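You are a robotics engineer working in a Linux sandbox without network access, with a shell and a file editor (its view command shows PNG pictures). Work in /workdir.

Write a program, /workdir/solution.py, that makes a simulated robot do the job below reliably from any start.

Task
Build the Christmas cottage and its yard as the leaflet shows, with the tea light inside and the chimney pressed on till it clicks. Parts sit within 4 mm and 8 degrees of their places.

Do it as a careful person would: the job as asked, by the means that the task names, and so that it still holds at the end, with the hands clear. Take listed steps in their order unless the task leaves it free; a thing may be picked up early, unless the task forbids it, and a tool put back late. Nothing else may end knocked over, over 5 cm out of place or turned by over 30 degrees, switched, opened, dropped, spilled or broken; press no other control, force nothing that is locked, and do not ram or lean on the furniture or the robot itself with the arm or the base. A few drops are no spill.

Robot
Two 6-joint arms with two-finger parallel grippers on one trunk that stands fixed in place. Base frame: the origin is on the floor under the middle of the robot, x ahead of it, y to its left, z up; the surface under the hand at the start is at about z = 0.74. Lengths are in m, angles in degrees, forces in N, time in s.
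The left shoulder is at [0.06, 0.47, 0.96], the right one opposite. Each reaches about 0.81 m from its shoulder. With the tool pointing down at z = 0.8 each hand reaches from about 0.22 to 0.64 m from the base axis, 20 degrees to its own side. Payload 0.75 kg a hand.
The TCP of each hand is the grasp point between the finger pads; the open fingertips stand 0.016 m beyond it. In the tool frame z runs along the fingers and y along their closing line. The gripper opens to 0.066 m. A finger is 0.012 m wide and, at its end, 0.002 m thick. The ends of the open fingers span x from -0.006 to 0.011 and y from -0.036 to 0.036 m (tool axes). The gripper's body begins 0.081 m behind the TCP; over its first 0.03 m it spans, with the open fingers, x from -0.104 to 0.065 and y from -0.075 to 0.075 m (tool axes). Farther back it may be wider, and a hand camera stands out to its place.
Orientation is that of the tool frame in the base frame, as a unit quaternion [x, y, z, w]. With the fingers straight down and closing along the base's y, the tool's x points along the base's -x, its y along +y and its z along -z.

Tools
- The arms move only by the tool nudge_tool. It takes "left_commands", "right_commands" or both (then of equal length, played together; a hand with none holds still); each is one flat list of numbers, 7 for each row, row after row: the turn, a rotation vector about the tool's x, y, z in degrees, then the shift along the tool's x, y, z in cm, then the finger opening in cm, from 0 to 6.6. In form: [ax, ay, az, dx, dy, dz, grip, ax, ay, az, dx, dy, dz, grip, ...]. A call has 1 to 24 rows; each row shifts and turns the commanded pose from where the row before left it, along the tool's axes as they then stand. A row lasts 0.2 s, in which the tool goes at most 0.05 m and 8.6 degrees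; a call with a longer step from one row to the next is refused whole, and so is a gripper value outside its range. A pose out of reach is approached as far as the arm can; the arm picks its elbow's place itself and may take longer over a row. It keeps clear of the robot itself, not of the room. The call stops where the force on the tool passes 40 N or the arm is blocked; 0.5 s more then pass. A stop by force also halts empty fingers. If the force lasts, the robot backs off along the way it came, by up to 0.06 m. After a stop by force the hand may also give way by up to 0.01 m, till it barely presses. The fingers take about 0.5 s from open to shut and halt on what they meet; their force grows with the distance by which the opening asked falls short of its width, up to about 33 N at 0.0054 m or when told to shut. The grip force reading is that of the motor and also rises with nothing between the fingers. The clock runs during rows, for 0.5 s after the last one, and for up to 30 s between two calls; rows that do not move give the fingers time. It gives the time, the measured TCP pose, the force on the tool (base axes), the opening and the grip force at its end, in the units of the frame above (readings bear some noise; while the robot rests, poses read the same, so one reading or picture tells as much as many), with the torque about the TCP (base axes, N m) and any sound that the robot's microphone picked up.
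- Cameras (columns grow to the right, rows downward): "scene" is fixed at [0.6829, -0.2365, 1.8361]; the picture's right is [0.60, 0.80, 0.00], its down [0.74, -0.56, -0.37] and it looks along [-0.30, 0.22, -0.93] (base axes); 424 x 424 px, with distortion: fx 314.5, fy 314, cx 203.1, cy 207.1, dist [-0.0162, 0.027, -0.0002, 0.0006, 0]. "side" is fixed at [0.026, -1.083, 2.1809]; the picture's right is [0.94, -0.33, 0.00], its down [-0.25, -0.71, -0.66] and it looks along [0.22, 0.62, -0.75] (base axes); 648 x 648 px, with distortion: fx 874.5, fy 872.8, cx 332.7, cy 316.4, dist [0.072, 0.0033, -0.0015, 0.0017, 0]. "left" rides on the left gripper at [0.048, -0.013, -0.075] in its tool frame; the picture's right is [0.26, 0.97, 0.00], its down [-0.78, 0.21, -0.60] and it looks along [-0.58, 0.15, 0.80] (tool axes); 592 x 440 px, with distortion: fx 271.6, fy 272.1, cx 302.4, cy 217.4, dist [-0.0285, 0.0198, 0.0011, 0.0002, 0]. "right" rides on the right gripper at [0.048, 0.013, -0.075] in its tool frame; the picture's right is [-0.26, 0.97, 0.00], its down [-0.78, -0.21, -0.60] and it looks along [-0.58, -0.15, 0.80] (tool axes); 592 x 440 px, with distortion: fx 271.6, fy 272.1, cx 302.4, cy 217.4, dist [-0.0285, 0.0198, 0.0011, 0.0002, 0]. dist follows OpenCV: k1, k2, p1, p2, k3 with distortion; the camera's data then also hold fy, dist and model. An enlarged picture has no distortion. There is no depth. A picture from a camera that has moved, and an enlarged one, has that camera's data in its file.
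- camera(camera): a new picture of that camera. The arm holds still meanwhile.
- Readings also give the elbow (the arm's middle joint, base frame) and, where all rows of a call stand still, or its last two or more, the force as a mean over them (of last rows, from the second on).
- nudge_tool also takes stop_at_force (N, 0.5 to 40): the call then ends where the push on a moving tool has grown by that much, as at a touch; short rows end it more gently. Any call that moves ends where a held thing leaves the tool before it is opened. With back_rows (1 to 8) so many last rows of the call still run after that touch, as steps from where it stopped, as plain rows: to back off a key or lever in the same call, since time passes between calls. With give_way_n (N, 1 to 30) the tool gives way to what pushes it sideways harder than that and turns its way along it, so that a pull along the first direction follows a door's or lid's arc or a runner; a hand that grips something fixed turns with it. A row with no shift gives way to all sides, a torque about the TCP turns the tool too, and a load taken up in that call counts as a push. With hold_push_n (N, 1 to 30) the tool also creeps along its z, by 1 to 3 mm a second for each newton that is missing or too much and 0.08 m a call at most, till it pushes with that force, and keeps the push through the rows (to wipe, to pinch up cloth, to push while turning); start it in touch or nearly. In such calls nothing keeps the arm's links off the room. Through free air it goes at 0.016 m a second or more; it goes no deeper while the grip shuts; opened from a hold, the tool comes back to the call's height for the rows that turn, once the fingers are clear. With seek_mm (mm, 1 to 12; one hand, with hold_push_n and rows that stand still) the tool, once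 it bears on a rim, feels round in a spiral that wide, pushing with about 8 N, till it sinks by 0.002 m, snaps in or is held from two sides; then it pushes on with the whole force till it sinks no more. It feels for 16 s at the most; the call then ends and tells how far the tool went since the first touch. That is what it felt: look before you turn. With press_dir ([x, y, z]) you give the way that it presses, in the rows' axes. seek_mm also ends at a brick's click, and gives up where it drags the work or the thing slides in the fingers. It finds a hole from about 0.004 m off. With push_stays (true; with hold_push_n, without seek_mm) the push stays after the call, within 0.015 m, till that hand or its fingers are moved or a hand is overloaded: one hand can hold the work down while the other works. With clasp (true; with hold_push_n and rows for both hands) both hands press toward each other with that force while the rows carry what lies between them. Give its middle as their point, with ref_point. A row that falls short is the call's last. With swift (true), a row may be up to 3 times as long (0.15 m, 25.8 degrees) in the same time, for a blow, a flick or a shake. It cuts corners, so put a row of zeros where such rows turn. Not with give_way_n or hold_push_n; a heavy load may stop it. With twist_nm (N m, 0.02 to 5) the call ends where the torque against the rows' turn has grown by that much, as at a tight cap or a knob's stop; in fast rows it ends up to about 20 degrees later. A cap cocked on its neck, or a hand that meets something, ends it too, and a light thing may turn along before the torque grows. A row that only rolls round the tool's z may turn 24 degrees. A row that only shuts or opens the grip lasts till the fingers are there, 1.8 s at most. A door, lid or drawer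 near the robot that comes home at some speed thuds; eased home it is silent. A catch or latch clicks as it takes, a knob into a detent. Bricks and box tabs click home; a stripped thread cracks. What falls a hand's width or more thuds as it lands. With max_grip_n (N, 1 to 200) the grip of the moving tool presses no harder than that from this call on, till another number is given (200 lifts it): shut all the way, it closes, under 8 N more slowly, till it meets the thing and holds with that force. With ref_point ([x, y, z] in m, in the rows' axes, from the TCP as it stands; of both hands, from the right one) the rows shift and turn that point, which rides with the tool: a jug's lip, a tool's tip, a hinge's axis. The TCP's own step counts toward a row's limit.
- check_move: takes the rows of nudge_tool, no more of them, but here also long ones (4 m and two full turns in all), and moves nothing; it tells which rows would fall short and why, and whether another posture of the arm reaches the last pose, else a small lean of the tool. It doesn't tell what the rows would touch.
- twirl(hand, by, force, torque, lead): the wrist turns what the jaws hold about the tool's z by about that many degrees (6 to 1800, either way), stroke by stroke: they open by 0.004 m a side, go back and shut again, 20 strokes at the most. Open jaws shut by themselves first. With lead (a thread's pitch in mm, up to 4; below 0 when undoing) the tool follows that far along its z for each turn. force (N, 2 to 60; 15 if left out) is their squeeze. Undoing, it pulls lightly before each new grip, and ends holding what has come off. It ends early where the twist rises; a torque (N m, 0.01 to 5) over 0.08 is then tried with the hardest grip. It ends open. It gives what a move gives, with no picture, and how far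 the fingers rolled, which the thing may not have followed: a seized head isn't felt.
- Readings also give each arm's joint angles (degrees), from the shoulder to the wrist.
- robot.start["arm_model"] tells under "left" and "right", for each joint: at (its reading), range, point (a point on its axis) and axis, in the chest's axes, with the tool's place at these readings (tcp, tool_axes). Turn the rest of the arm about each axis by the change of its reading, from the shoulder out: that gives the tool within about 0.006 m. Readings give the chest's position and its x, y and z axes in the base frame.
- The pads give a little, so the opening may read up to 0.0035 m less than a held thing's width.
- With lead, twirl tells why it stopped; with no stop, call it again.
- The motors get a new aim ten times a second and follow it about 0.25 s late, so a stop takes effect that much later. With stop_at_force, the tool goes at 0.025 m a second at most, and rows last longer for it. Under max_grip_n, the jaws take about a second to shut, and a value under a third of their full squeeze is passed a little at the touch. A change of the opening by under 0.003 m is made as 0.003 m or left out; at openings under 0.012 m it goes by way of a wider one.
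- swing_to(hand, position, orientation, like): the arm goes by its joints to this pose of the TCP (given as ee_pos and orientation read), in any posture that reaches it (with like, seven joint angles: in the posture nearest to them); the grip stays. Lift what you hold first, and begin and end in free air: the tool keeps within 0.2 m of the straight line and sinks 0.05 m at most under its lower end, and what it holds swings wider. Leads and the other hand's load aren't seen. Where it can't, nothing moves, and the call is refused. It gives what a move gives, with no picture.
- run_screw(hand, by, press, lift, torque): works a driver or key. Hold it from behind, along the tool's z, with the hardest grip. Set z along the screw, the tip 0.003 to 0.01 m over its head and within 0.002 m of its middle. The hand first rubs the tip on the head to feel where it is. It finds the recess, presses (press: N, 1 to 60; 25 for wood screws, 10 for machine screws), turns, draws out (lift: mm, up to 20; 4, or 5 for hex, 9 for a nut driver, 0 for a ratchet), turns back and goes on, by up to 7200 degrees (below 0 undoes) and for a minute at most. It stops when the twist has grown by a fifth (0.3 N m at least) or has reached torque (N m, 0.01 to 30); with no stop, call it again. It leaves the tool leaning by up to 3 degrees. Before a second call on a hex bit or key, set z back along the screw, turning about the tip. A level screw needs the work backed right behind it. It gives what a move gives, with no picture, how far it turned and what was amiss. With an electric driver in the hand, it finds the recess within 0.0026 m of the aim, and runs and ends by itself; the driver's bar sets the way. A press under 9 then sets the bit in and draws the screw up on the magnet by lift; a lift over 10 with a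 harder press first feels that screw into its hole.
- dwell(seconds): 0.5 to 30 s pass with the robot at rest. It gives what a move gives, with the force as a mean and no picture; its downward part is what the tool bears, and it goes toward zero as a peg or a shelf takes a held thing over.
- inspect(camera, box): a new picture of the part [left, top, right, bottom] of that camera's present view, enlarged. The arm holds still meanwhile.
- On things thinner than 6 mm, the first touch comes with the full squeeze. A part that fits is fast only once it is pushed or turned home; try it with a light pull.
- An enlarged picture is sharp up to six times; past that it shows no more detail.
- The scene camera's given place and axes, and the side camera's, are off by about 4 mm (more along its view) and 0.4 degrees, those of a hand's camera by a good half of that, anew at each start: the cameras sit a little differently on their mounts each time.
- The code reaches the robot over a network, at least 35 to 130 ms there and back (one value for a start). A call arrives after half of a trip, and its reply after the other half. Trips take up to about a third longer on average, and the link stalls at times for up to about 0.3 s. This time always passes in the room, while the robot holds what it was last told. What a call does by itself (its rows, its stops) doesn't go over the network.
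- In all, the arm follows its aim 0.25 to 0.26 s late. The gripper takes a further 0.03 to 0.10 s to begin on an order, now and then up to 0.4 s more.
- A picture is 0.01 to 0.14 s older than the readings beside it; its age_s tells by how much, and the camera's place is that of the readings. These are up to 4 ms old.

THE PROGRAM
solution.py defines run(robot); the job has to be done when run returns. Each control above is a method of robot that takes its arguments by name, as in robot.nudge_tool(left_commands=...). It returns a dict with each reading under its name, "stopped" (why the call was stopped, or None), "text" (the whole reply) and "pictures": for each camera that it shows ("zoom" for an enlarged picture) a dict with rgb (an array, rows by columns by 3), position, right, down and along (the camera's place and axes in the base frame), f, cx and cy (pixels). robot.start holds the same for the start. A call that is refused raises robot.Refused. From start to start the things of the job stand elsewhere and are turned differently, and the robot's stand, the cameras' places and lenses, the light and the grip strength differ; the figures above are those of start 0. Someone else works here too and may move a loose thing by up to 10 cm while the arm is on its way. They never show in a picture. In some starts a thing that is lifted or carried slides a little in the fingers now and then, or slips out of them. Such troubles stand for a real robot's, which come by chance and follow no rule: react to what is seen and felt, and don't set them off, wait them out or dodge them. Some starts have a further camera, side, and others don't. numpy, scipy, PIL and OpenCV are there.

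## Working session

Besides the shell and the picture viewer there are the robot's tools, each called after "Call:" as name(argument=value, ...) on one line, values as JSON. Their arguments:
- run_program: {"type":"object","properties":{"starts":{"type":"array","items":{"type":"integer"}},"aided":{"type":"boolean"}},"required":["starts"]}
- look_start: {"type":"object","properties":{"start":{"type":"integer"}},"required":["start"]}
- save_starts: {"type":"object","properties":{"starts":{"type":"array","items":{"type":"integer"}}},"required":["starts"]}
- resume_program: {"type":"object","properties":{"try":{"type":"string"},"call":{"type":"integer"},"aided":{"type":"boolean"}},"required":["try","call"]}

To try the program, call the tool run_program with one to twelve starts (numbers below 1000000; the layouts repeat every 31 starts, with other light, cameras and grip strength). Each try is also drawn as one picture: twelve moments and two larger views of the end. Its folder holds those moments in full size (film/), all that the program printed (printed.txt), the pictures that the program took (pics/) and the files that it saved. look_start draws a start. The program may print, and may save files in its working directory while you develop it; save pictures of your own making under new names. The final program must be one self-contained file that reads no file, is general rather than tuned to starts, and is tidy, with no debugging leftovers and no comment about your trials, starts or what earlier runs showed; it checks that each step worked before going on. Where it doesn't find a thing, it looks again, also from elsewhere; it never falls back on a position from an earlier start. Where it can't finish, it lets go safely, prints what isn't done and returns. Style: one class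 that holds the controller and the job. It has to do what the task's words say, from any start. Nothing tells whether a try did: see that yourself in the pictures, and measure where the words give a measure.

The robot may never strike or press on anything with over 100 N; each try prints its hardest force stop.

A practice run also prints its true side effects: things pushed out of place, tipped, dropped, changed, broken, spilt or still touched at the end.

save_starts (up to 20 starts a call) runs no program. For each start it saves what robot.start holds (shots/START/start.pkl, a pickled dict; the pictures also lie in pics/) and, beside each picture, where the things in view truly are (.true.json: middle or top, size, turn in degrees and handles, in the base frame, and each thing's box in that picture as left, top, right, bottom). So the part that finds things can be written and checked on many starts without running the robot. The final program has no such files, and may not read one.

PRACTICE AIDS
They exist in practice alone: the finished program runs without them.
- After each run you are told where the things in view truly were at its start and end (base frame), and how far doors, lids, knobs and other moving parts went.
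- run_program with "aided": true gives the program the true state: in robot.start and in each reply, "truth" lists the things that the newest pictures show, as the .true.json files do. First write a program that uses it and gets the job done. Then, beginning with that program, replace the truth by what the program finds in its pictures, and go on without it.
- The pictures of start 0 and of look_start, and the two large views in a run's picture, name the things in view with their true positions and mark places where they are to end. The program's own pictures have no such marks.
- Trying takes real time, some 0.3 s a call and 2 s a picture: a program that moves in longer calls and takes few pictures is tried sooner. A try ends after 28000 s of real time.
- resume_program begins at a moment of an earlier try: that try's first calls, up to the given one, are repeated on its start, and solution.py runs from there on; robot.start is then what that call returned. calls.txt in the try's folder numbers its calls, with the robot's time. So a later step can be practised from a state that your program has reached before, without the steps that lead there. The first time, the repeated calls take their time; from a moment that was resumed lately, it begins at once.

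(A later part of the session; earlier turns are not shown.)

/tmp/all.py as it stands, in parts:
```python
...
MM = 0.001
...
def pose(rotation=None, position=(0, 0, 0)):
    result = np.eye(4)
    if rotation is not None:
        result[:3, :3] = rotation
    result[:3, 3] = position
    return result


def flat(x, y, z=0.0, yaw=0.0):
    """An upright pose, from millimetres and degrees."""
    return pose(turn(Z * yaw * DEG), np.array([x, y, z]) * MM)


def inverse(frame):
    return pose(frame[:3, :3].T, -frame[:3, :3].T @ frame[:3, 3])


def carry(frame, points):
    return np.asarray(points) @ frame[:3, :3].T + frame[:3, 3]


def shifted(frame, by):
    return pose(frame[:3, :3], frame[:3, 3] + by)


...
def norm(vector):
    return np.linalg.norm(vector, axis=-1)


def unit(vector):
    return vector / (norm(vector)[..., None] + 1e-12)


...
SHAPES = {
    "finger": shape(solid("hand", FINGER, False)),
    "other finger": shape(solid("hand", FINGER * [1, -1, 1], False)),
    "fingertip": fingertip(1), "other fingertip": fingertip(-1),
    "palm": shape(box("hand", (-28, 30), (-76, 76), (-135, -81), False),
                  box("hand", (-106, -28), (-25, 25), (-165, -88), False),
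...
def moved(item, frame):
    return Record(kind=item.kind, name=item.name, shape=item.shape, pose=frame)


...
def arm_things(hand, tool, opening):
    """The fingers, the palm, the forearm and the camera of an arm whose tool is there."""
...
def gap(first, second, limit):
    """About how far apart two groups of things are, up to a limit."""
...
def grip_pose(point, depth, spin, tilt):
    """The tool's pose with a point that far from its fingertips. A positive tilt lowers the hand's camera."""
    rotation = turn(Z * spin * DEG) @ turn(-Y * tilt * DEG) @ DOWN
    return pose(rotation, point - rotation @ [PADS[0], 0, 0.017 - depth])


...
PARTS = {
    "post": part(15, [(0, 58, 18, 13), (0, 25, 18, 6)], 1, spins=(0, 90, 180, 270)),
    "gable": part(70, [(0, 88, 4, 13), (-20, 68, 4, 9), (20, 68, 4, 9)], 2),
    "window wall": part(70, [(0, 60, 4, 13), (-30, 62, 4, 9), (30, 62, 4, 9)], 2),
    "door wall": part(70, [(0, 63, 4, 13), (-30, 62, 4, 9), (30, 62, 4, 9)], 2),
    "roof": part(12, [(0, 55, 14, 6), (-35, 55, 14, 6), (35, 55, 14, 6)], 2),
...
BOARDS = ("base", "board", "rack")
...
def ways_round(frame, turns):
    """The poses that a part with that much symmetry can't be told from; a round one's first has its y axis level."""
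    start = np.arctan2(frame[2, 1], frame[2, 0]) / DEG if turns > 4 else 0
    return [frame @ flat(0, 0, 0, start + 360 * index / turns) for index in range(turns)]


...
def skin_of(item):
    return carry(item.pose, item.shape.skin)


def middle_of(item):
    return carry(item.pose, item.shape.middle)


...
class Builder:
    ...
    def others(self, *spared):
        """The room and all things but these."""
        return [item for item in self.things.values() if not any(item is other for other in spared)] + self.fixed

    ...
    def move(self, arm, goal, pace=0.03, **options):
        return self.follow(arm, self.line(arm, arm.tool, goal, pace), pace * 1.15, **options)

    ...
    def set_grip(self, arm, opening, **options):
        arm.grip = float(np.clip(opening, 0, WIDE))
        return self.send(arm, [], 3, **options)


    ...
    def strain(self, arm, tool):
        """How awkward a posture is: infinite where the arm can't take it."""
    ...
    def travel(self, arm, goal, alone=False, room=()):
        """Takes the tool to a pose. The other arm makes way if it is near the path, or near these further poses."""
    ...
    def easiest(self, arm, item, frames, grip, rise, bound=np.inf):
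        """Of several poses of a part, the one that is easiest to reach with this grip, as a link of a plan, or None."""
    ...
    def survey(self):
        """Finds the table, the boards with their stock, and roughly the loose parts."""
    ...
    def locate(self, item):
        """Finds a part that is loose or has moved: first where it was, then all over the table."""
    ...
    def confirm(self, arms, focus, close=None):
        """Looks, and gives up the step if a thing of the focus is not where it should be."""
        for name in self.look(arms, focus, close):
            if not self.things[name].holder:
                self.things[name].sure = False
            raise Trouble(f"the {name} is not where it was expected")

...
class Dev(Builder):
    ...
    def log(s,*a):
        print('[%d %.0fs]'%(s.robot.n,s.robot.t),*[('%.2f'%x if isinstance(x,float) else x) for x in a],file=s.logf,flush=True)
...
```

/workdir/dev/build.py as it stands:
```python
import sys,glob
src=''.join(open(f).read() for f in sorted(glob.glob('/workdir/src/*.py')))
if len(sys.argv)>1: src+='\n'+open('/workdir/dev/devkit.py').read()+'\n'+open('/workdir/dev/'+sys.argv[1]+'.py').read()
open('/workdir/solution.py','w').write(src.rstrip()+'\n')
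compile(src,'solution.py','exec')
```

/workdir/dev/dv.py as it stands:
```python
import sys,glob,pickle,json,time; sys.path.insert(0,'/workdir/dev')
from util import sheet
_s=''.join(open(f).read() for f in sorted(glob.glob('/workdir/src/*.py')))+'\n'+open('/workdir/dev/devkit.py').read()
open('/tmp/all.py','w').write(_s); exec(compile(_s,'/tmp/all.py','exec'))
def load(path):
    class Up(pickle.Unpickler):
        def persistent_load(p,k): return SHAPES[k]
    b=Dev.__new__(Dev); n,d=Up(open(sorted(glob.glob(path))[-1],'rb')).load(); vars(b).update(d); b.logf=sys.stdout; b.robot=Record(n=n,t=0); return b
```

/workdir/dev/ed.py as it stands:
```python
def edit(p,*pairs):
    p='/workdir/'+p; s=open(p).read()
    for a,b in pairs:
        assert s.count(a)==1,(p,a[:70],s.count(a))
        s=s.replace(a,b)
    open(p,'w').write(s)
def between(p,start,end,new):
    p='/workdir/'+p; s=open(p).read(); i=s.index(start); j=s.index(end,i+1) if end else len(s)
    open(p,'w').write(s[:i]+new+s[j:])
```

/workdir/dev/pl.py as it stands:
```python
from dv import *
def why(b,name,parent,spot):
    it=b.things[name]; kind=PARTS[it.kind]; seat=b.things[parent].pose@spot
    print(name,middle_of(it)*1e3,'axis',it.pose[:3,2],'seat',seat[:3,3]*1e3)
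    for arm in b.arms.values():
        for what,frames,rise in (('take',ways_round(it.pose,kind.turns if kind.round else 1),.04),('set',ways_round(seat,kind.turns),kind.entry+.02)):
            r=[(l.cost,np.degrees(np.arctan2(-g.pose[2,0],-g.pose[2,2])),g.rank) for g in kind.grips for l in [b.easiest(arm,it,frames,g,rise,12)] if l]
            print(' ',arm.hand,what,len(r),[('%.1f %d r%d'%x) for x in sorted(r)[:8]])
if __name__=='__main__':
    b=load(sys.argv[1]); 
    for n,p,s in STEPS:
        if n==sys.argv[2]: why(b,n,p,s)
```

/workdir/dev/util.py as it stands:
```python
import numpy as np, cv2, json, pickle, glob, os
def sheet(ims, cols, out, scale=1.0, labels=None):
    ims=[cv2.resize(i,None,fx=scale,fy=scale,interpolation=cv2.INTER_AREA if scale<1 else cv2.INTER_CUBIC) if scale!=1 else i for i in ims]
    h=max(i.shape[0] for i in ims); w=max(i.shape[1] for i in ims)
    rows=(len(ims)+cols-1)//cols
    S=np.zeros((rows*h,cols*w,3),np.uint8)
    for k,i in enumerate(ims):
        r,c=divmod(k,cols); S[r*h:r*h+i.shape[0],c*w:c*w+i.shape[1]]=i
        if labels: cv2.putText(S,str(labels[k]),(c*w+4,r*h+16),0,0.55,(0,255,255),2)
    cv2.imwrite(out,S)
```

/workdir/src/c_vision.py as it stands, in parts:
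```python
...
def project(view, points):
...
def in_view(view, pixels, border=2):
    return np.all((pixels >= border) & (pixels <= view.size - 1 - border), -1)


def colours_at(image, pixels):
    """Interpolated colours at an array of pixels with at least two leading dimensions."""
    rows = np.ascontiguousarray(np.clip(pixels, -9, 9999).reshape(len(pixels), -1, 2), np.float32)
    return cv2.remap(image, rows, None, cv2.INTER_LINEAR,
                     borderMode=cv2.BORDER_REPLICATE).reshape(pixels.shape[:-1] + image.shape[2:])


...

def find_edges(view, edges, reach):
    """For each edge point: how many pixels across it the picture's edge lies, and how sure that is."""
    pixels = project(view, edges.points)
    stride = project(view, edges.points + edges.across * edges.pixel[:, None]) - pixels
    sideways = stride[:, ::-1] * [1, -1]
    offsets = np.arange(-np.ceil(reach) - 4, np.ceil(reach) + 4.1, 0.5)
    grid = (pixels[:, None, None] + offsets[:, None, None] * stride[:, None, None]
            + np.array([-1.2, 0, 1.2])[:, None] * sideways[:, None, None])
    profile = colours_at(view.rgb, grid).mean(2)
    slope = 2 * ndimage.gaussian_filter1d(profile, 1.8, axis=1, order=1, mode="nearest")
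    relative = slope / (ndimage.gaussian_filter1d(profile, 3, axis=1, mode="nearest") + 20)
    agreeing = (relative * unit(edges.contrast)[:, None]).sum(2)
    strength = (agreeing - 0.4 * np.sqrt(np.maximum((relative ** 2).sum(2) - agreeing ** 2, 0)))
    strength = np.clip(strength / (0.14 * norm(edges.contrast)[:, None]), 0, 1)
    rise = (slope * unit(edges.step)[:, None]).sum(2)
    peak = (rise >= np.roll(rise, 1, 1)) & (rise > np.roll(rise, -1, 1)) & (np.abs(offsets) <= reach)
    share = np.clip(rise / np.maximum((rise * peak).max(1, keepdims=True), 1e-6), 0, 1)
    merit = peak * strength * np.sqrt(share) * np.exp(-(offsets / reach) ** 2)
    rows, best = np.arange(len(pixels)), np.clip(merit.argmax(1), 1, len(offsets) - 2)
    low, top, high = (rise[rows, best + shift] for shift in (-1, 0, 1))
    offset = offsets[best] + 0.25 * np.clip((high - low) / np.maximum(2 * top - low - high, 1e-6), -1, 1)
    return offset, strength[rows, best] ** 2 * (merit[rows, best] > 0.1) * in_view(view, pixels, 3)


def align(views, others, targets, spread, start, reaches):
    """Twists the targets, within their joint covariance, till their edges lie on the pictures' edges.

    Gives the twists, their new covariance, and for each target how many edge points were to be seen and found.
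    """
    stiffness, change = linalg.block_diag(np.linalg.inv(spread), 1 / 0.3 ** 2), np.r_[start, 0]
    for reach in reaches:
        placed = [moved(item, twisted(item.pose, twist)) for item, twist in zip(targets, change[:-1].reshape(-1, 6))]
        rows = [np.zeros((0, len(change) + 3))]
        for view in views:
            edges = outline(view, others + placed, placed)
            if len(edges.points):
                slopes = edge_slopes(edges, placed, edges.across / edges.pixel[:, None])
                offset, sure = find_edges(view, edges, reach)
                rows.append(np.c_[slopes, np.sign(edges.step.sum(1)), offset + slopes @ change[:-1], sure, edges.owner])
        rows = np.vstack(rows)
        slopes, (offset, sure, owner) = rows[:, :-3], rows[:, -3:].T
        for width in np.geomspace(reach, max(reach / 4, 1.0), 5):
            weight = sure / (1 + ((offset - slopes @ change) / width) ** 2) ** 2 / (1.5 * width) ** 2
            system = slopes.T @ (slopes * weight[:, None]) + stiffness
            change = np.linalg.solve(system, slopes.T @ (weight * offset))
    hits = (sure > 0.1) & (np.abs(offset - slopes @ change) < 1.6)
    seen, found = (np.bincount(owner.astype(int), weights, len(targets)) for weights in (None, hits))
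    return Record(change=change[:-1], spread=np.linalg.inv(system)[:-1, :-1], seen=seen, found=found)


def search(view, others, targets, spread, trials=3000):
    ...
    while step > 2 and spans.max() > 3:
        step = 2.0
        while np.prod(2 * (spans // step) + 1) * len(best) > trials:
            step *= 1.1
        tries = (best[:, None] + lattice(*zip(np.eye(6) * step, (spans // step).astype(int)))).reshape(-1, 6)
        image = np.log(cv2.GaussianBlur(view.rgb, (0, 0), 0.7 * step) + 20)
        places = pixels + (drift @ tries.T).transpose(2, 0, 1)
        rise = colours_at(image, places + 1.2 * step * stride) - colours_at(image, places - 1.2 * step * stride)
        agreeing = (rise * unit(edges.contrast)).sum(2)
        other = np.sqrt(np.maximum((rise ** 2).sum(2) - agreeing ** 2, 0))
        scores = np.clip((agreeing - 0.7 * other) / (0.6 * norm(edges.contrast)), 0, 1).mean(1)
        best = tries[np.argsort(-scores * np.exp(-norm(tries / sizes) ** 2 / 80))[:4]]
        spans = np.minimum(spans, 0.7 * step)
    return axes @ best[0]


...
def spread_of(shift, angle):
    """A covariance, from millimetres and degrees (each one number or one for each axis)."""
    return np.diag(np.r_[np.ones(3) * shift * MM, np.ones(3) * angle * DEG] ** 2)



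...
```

```bash
cd /workdir/dev && export OMP_NUM_THREADS=1 OPENBLAS_NUM_THREADS=1 && cat > pl4.py <<'E'
from pl import *
from collections import Counter
b=load('../runs/023_start4/cp_failredtree*'); it=b.things['red tree']; seat=b.things['base'].pose@flat(103,55); arm=b.arms['left']
print([(t.name,(middle_of(t)*1e3).round().tolist()) for t in b.things.values() if t.name in('chimney','roof','tea light')])
C=Counter()
for g in PARTS['red tree'].grips:
    if g.rank: continue
    for f in ways_round(seat,24):
        tool=f@g.pose
        if tool[2,2]>0.05: continue
        if b.strain(arm,tool)==np.inf or b.strain(arm,shifted(tool,.032*Z))==np.inf: C['reach']+=1; continue
        P=arm_things('left',tool,g.opening)
        hit=[o.name for o in b.others(it) if gap(P[2:],[o],.03)<=.008 or gap(P[:2],[o],.007)<=.001]+['self']*(gap(P[:2],[moved(it,f)],.007)<=.001)
        C[tuple(hit)]+=1
print(C.most_common(8))
b=load('../runs/023_start5/cp_failgreentree*'); why(b,'green tree','base',flat(-103,62)); it=b.things['green tree']; print(inverse(it.hold)[:3]*[1,1,1,1e3])
E
python pl4.py
```

```text
[('roof', [409.0, 80.0, 858.0]), ('tea light', [304.0, -302.0, 766.0]), ('chimney', [409.0, 79.0, 897.0])]
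[('reach', 252), (('roof',), 22), (('gable 1', 'roof', 'chimney'), 14), (('post 3', 'roof'), 8), (('gable 1', 'roof'), 7), (('roof', 'chimney'), 7), (('post 3', 'gable 1', 'roof'), 6), (('post 3', 'gable 1', 'roof', 'chimney'), 5)]
green tree [ 529.28 -121.07  799.33] axis [-0.84  0.52 -0.17] seat [439.83 145.74 760.02]
  left take 0 []
  left set 20 ['0.0 0 r0', '0.0 10 r0', '0.1 -10 r0', '0.1 20 r0', '0.1 -20 r0', '0.1 20 r1', '0.1 -29 r0', '0.1 29 r0']
  right take 31 ['0.3 -75 r1', '0.4 -105 r1', '0.4 105 r1', '0.4 -90 r1', '0.4 -90 r0', '0.5 105 r2', '0.5 -75 r2', '0.6 90 r1']
  right set 0 []
[[-0.   -0.96  0.27 -2.45]
 [ 0.   -0.27 -0.96  8.83]
 [ 1.   -0.    0.   37.29]]
```

```bash
cd /workdir && cat > dev/exp16.py <<'E'
def body(b):
    b.survey(); arm=b.arms['right']
    for name,top in (('green tree',105),('red tree',85),('pink tree',68)):
        it=b.things[name]; b.locate(it)
        if it.pose[2,2]<0.99 or it.pose[2,3]<0.755: continue
        g=next(g for g in PARTS[name].grips if g.rank==0 and abs(g.pose[2,2])>0.999)
        l=b.easiest(arm,it,ways_round(it.pose,24),g,0.04)
        if not l: continue
        w=inverse(it.pose)@l.frame; T=lambda z:it.pose@w@grip_pose(np.array([0,0,z])*MM,0,0,0)
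        arm.grip=0.056; b.travel(arm,T(top+15)); b.confirm([arm],[it],skin_of(it)); out=[]
        for z in range(top-8,18,-7):
            b.move(arm,T(z),pace=0.005); b.set_grip(arm,0); out.append('%.0f:%.1f'%((carry(arm.tool,0.017*Z)[2]-it.pose[2,3])*1e3,arm.opening*1e3)); b.set_grip(arm,0.056)
        b.move(arm,T(top+20)); b.log('CONE',name,*out)
E
python dev/build.py exp16
```

```text
(no output)
```

Call:
run_program(starts=[6,9], aided=true)

```text
start 6: the program ran to its end; ended at 125 s after 67 calls; force stops 0; side effects: none; picture: runs/024_start6/film.png
truly, at the start (base frame, m): snowy yard base middle [0.508, -0.007, 0.752], turned 13.0 degrees; grooved corner post middle [0.395, 0.451, 0.785], turned -108.0 degrees; grooved corner post middle [0.374, 0.388, 0.785], turned -108.0 degrees; grooved corner post middle [0.354, 0.325, 0.785], turned -108.0 degrees; grooved corner post middle [0.333, 0.263, 0.785], turned -108.0 degrees; door wall middle [0.441, 0.399, 0.793], turned -108.0 degrees; window wall middle [0.4, 0.275, 0.793], turned -108.0 degrees; gable wall middle [0.504, 0.399, 0.812], turned -108.0 degrees; gable wall middle [0.575, 0.376, 0.812], turned -108.0 degrees; battery tea light middle [0.508, -0.377, 0.776], turned -93.0 degrees; cottage roof middle [0.5, 0.217, 0.794], turned -4.0 degrees; picket fence middle [0.401, -0.386, 0.77], turned -84.0 degrees; picket fence middle [0.456, -0.38, 0.77], turned -84.0 degrees; green brush tree middle [0.584, -0.201, 0.804], turned -84.0 degrees; pink brush tree middle [0.592, -0.286, 0.786], turned -84.0 degrees; red brush tree middle [0.608, -0.439, 0.788], turned 41.0 degrees
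truly, at the end (base frame, m): snowy yard base middle [0.508, -0.007, 0.752], turned 13.0 degrees; grooved corner post middle [0.395, 0.451, 0.785], turned -108.0 degrees; grooved corner post middle [0.374, 0.388, 0.785], turned -108.0 degrees; grooved corner post middle [0.354, 0.325, 0.785], turned -108.0 degrees; grooved corner post middle [0.333, 0.263, 0.785], turned -108.0 degrees; door wall middle [0.441, 0.399, 0.793], turned -108.0 degrees; window wall middle [0.4, 0.275, 0.793], turned -108.0 degrees; gable wall middle [0.504, 0.399, 0.812], turned -108.0 degrees; gable wall middle [0.575, 0.376, 0.812], turned -108.0 degrees; battery tea light middle [0.506, -0.378, 0.776], turned -93.0 degrees; cottage roof middle [0.5, 0.217, 0.794], turned -4.0 degrees; picket fence middle [0.4, -0.386, 0.77], turned -84.0 degrees; picket fence middle [0.454, -0.381, 0.77], turned -84.0 degrees; green brush tree middle [0.582, -0.202, 0.804], turned -84.0 degrees; pink brush tree middle [0.591, -0.287, 0.786], turned -85.0 degrees; red brush tree middle [0.608, -0.439, 0.788], turned 41.0 degrees

start 9: the program ran to its end; ended at 169 s after 100 calls; force stops 0; side effects: none; picture: runs/024_start9/film.png
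truly, at the start (base frame, m): snowy yard base middle [0.455, 0.028, 0.752], turned -171.0 degrees; grooved corner post middle [0.349, 0.465, 0.785], turned -94.0 degrees; grooved corner post middle [0.344, 0.399, 0.785], turned -94.0 degrees; grooved corner post middle [0.339, 0.333, 0.785], turned -94.0 degrees; grooved corner post middle [0.334, 0.267, 0.785], turned -94.0 degrees; door wall middle [0.406, 0.425, 0.793], turned -94.0 degrees; window wall middle [0.396, 0.296, 0.793], turned -94.0 degrees; gable wall middle [0.467, 0.441, 0.812], turned -94.0 degrees; gable wall middle [0.542, 0.435, 0.812], turned -94.0 degrees; battery tea light middle [0.518, -0.131, 0.765], turned 6.0 degrees; cottage roof middle [0.535, 0.291, 0.794], turned 33.0 degrees; picket fence middle [0.369, -0.359, 0.77], turned -90.0 degrees; picket fence middle [0.424, -0.359, 0.77], turned -90.0 degrees; green brush tree middle [0.604, -0.514, 0.754], turned -177.0 degrees; pink brush tree middle [0.57, -0.281, 0.786], turned -90.0 degrees; red brush tree middle [0.569, -0.366, 0.794], turned -90.0 degrees
truly, at the end (base frame, m): snowy yard base middle [0.455, 0.028, 0.752], turned -171.0 degrees; grooved corner post middle [0.349, 0.465, 0.785], turned -94.0 degrees; grooved corner post middle [0.344, 0.399, 0.785], turned -94.0 degrees; grooved corner post middle [0.339, 0.333, 0.785], turned -94.0 degrees; grooved corner post middle [0.334, 0.267, 0.785], turned -94.0 degrees; door wall middle [0.406, 0.425, 0.793], turned -94.0 degrees; window wall middle [0.396, 0.296, 0.793], turned -94.0 degrees; gable wall middle [0.467, 0.441, 0.812], turned -94.0 degrees; gable wall middle [0.542, 0.435, 0.812], turned -94.0 degrees; battery tea light middle [0.518, -0.13, 0.765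], turned 6.0 degrees; cottage roof middle [0.535, 0.291, 0.794], turned 33.0 degrees; picket fence middle [0.369, -0.358, 0.77], turned -90.0 degrees; picket fence middle [0.424, -0.359, 0.77], turned -90.0 degrees; green brush tree middle [0.604, -0.514, 0.754], turned -177.0 degrees; pink brush tree middle [0.57, -0.28, 0.786], turned -89.0 degrees; red brush tree middle [0.569, -0.364, 0.794], turned -88.0 degrees
```

```bash
cd /workdir && grep -h CONE runs/024_start*/log.txt
```

```text
[67 124s] CONE pink tree 62:6.1 51:12.8 45:15.7 39:19.5 33:22.7 24:28.5
[68 120s] CONE red tree 80:5.3 67:11.6 62:14.2 55:17.5 49:20.5 40:24.8 34:28.1 28:31.0 22:33.7
[100 169s] CONE pink tree 59:8.3 51:13.2 45:16.5 39:20.1 30:25.7 25:28.4
```

```bash
cd /workdir && export OMP_NUM_THREADS=1 OPENBLAS_NUM_THREADS=1 && cat > dev/ev.py <<'E'
from dv import *
from collections import defaultdict
class Up(pickle.Unpickler):
    def persistent_load(p,k): return SHAPES[k]
def get(f):
    d=Up(open(f,'rb')).load(); d.view.rgb=cv2.imdecode(d.view.rgb,1).astype(np.float32); return d
if __name__=='__main__':
  R=defaultdict(list); rng=np.random.default_rng(0)
  for f in sorted(glob.glob('/workdir/runs/023_start[1458]/see/*.pkl'))[::3]+sorted(glob.glob('/workdir/runs/023_start9/see/*.pkl'))[:60:2]:
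    d=get(f); T=list(d.things.values())
    for t in T:
        c=project(d.view,middle_of(t))
        if t.kind in BOARDS and t.kind!='base' or not in_view(d.view,c,60) or (middle_of(t)-d.view.pose[:3,3])@d.view.pose[:3,2]<0.03 or t.pose[2,3]<0: continue
        O=[o for o in T if o is not t]+d.fixed; S=spread_of(1,1)
        a=align([d.view],O,[t],S,np.zeros(6),(5,2.5))
        if a.seen[0]<60: continue
        ang=rng.uniform(0,7); w=align([d.view],O,[moved(t,shifted(t.pose,0.022*np.array([np.cos(ang),np.sin(ang),0])))],spread_of(3,3),np.zeros(6),(7,5,2.5))
        R[t.kind].append((a.found[0]/a.seen[0],w.found[0]/max(w.seen[0],20),norm(a.change[:3])*1e3))
  for k,v in R.items():
    v=np.array(v); print('%-12s n=%3d true p10/50 %.2f %.2f  false p50/90 %.2f %.2f  shift %.2f'%(k,len(v),*np.percentile(v[:,0],[10,50]),*np.percentile(v[:,1],[50,90]),np.median(v[:,2])))
E
cd dev; python ev.py; cd ..; python - <<'E'
import sys; sys.path.insert(0,'dev')
from ed import *
between('src/c_vision.py','def find_edges(','def align(','''def hue_of(colours):
    return colours - colours.mean(-1, keepdims=True)


def agreement(steps, contrast, strictness):
    """The part of each step of colour that goes the way of the contrast, less a share of the rest."""
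    agreeing = (steps * unit(contrast)).sum(-1)
    return agreeing - strictness * np.sqrt(np.maximum((steps ** 2).sum(-1) - agreeing ** 2, 0))


def find_edges(view, edges, reach):
    """For each edge point: how many pixels across it the picture's edge lies, and how sure that is.

    An edge counts if it has the expected contrast, or else, as the light may undo that, the expected change of hue.
    """
    pixels = project(view, edges.points)
    stride = project(view, edges.points + edges.across * edges.pixel[:, None]) - pixels
    sideways = stride[:, ::-1] * [1, -1]
    offsets = np.arange(-np.ceil(reach) - 4, np.ceil(reach) + 4.1, 0.5)
    grid = (pixels[:, None, None] + offsets[:, None, None] * stride[:, None, None]
            + np.array([-1.2, 0, 1.2])[:, None] * sideways[:, None, None])
    profile = colours_at(view.rgb, grid).mean(2)
    slope = 2 * ndimage.gaussian_filter1d(profile, 1.8, axis=1, order=1, mode="nearest")
    relative = slope / (ndimage.gaussian_filter1d(profile, 3, axis=1, mode="nearest") + 20)
    contrast = edges.contrast[:, None]
    hue = hue_of(contrast)
    strength = np.clip([agreement(relative, contrast, 0.4) / (0.14 * norm(contrast)),
                        (agreement(hue_of(relative), hue, 0.4) - 0.004) / (0.14 * norm(hue) + 0.01) * (norm(hue) > 0.05)], 0, 1)
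    rise = np.array([(slope * unit(edges.step)[:, None]).sum(2), norm(slope + hue_of(slope))])
    peak = (rise >= np.roll(rise, 1, 2)) & (rise > np.roll(rise, -1, 2)) & (np.abs(offsets) <= reach)
    share = np.clip(rise / np.maximum((rise * peak).max(2, keepdims=True), 1e-6), 0, 1)
    strength[1] *= 0.7
    merit = peak * strength * np.sqrt(share) * np.exp(-(offsets / reach) ** 2)
    way, rows = merit.max(2).argmax(0), np.arange(len(pixels))
    best = np.clip(merit[way, rows].argmax(1), 1, len(offsets) - 2)
    low, top, high = (rise[way, rows, best + shift] for shift in (-1, 0, 1))
    offset = offsets[best] + 0.25 * np.clip((high - low) / np.maximum(2 * top - low - high, 1e-6), -1, 1)
    return offset, strength[way, rows, best] ** 2 * (merit[way, rows, best] > 0.1) * in_view(view, pixels, 3)


''')
edit('src/c_vision.py',('''        agreeing = (rise * unit(edges.contrast)).sum(2)
        other = np.sqrt(np.maximum((rise ** 2).sum(2) - agreeing ** 2, 0))
        scores = np.clip((agreeing - 0.7 * other) / (0.6 * norm(edges.contrast)), 0, 1).mean(1)
''','''        scores = np.clip(agreement(rise, edges.contrast, 0.7) / (0.6 * norm(edges.contrast)), 0, 1).mean(1)
'''))
E
cd dev; echo; python ev.py
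```

```text
post         n= 76 true p10/50 0.72 0.92  false p50/90 0.07 0.36  shift 0.30
window wall  n= 13 true p10/50 0.86 0.98  false p50/90 0.16 0.28  shift 0.15
door wall    n= 16 true p10/50 0.76 0.90  false p50/90 0.15 0.27  shift 0.24
base         n= 42 true p10/50 0.79 0.90  false p50/90 0.12 0.25  shift 0.24
gable        n= 21 true p10/50 0.90 0.98  false p50/90 0.12 0.33  shift 0.20
roof         n= 22 true p10/50 0.63 0.75  false p50/90 0.25 0.60  shift 0.42
green tree   n=  7 true p10/50 0.64 0.82  false p50/90 0.30 0.56  shift 0.23
pink tree    n=  6 true p10/50 0.65 0.84  false p50/90 0.29 0.51  shift 0.13
red tree     n=  5 true p10/50 0.79 0.81  false p50/90 0.16 0.37  shift 0.12
snowman      n=  5 true p10/50 0.78 0.99  false p50/90 0.18 0.23  shift 0.35
lamp         n=  9 true p10/50 0.79 0.93  false p50/90 0.08 0.19  shift 0.27
fence        n= 10 true p10/50 0.61 0.84  false p50/90 0.26 0.37  shift 0.18
chimney      n=  3 true p10/50 0.01 0.04  false p50/90 0.06 0.07  shift 0.11
tea light    n= 13 true p10/50 0.45 0.69  false p50/90 0.10 0.21  shift 0.25

post         n= 76 true p10/50 0.74 0.93  false p50/90 0.08 0.38  shift 0.30
window wall  n= 13 true p10/50 0.86 0.98  false p50/90 0.16 0.28  shift 0.15
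door wall    n= 16 true p10/50 0.79 0.92  false p50/90 0.15 0.27  shift 0.24
base         n= 42 true p10/50 0.83 0.92  false p50/90 0.12 0.25  shift 0.24
gable        n= 21 true p10/50 0.91 0.98  false p50/90 0.12 0.33  shift 0.20
roof         n= 22 true p10/50 0.70 0.81  false p50/90 0.24 0.61  shift 0.41
green tree   n=  7 true p10/50 0.81 0.84  false p50/90 0.32 0.55  shift 0.23
pink tree    n=  6 true p10/50 0.69 0.90  false p50/90 0.31 0.52  shift 0.09
red tree     n=  5 true p10/50 0.84 0.85  false p50/90 0.15 0.39  shift 0.10
snowman      n=  5 true p10/50 0.80 0.99  false p50/90 0.18 0.23  shift 0.34
lamp         n=  9 true p10/50 0.91 0.98  false p50/90 0.08 0.19  shift 0.18
fence        n= 10 true p10/50 0.74 0.90  false p50/90 0.25 0.40  shift 0.16
chimney      n=  3 true p10/50 0.01 0.05  false p50/90 0.03 0.05  shift 0.14
tea light    n= 13 true p10/50 0.55 0.71  false p50/90 0.11 0.23  shift 0.25
```

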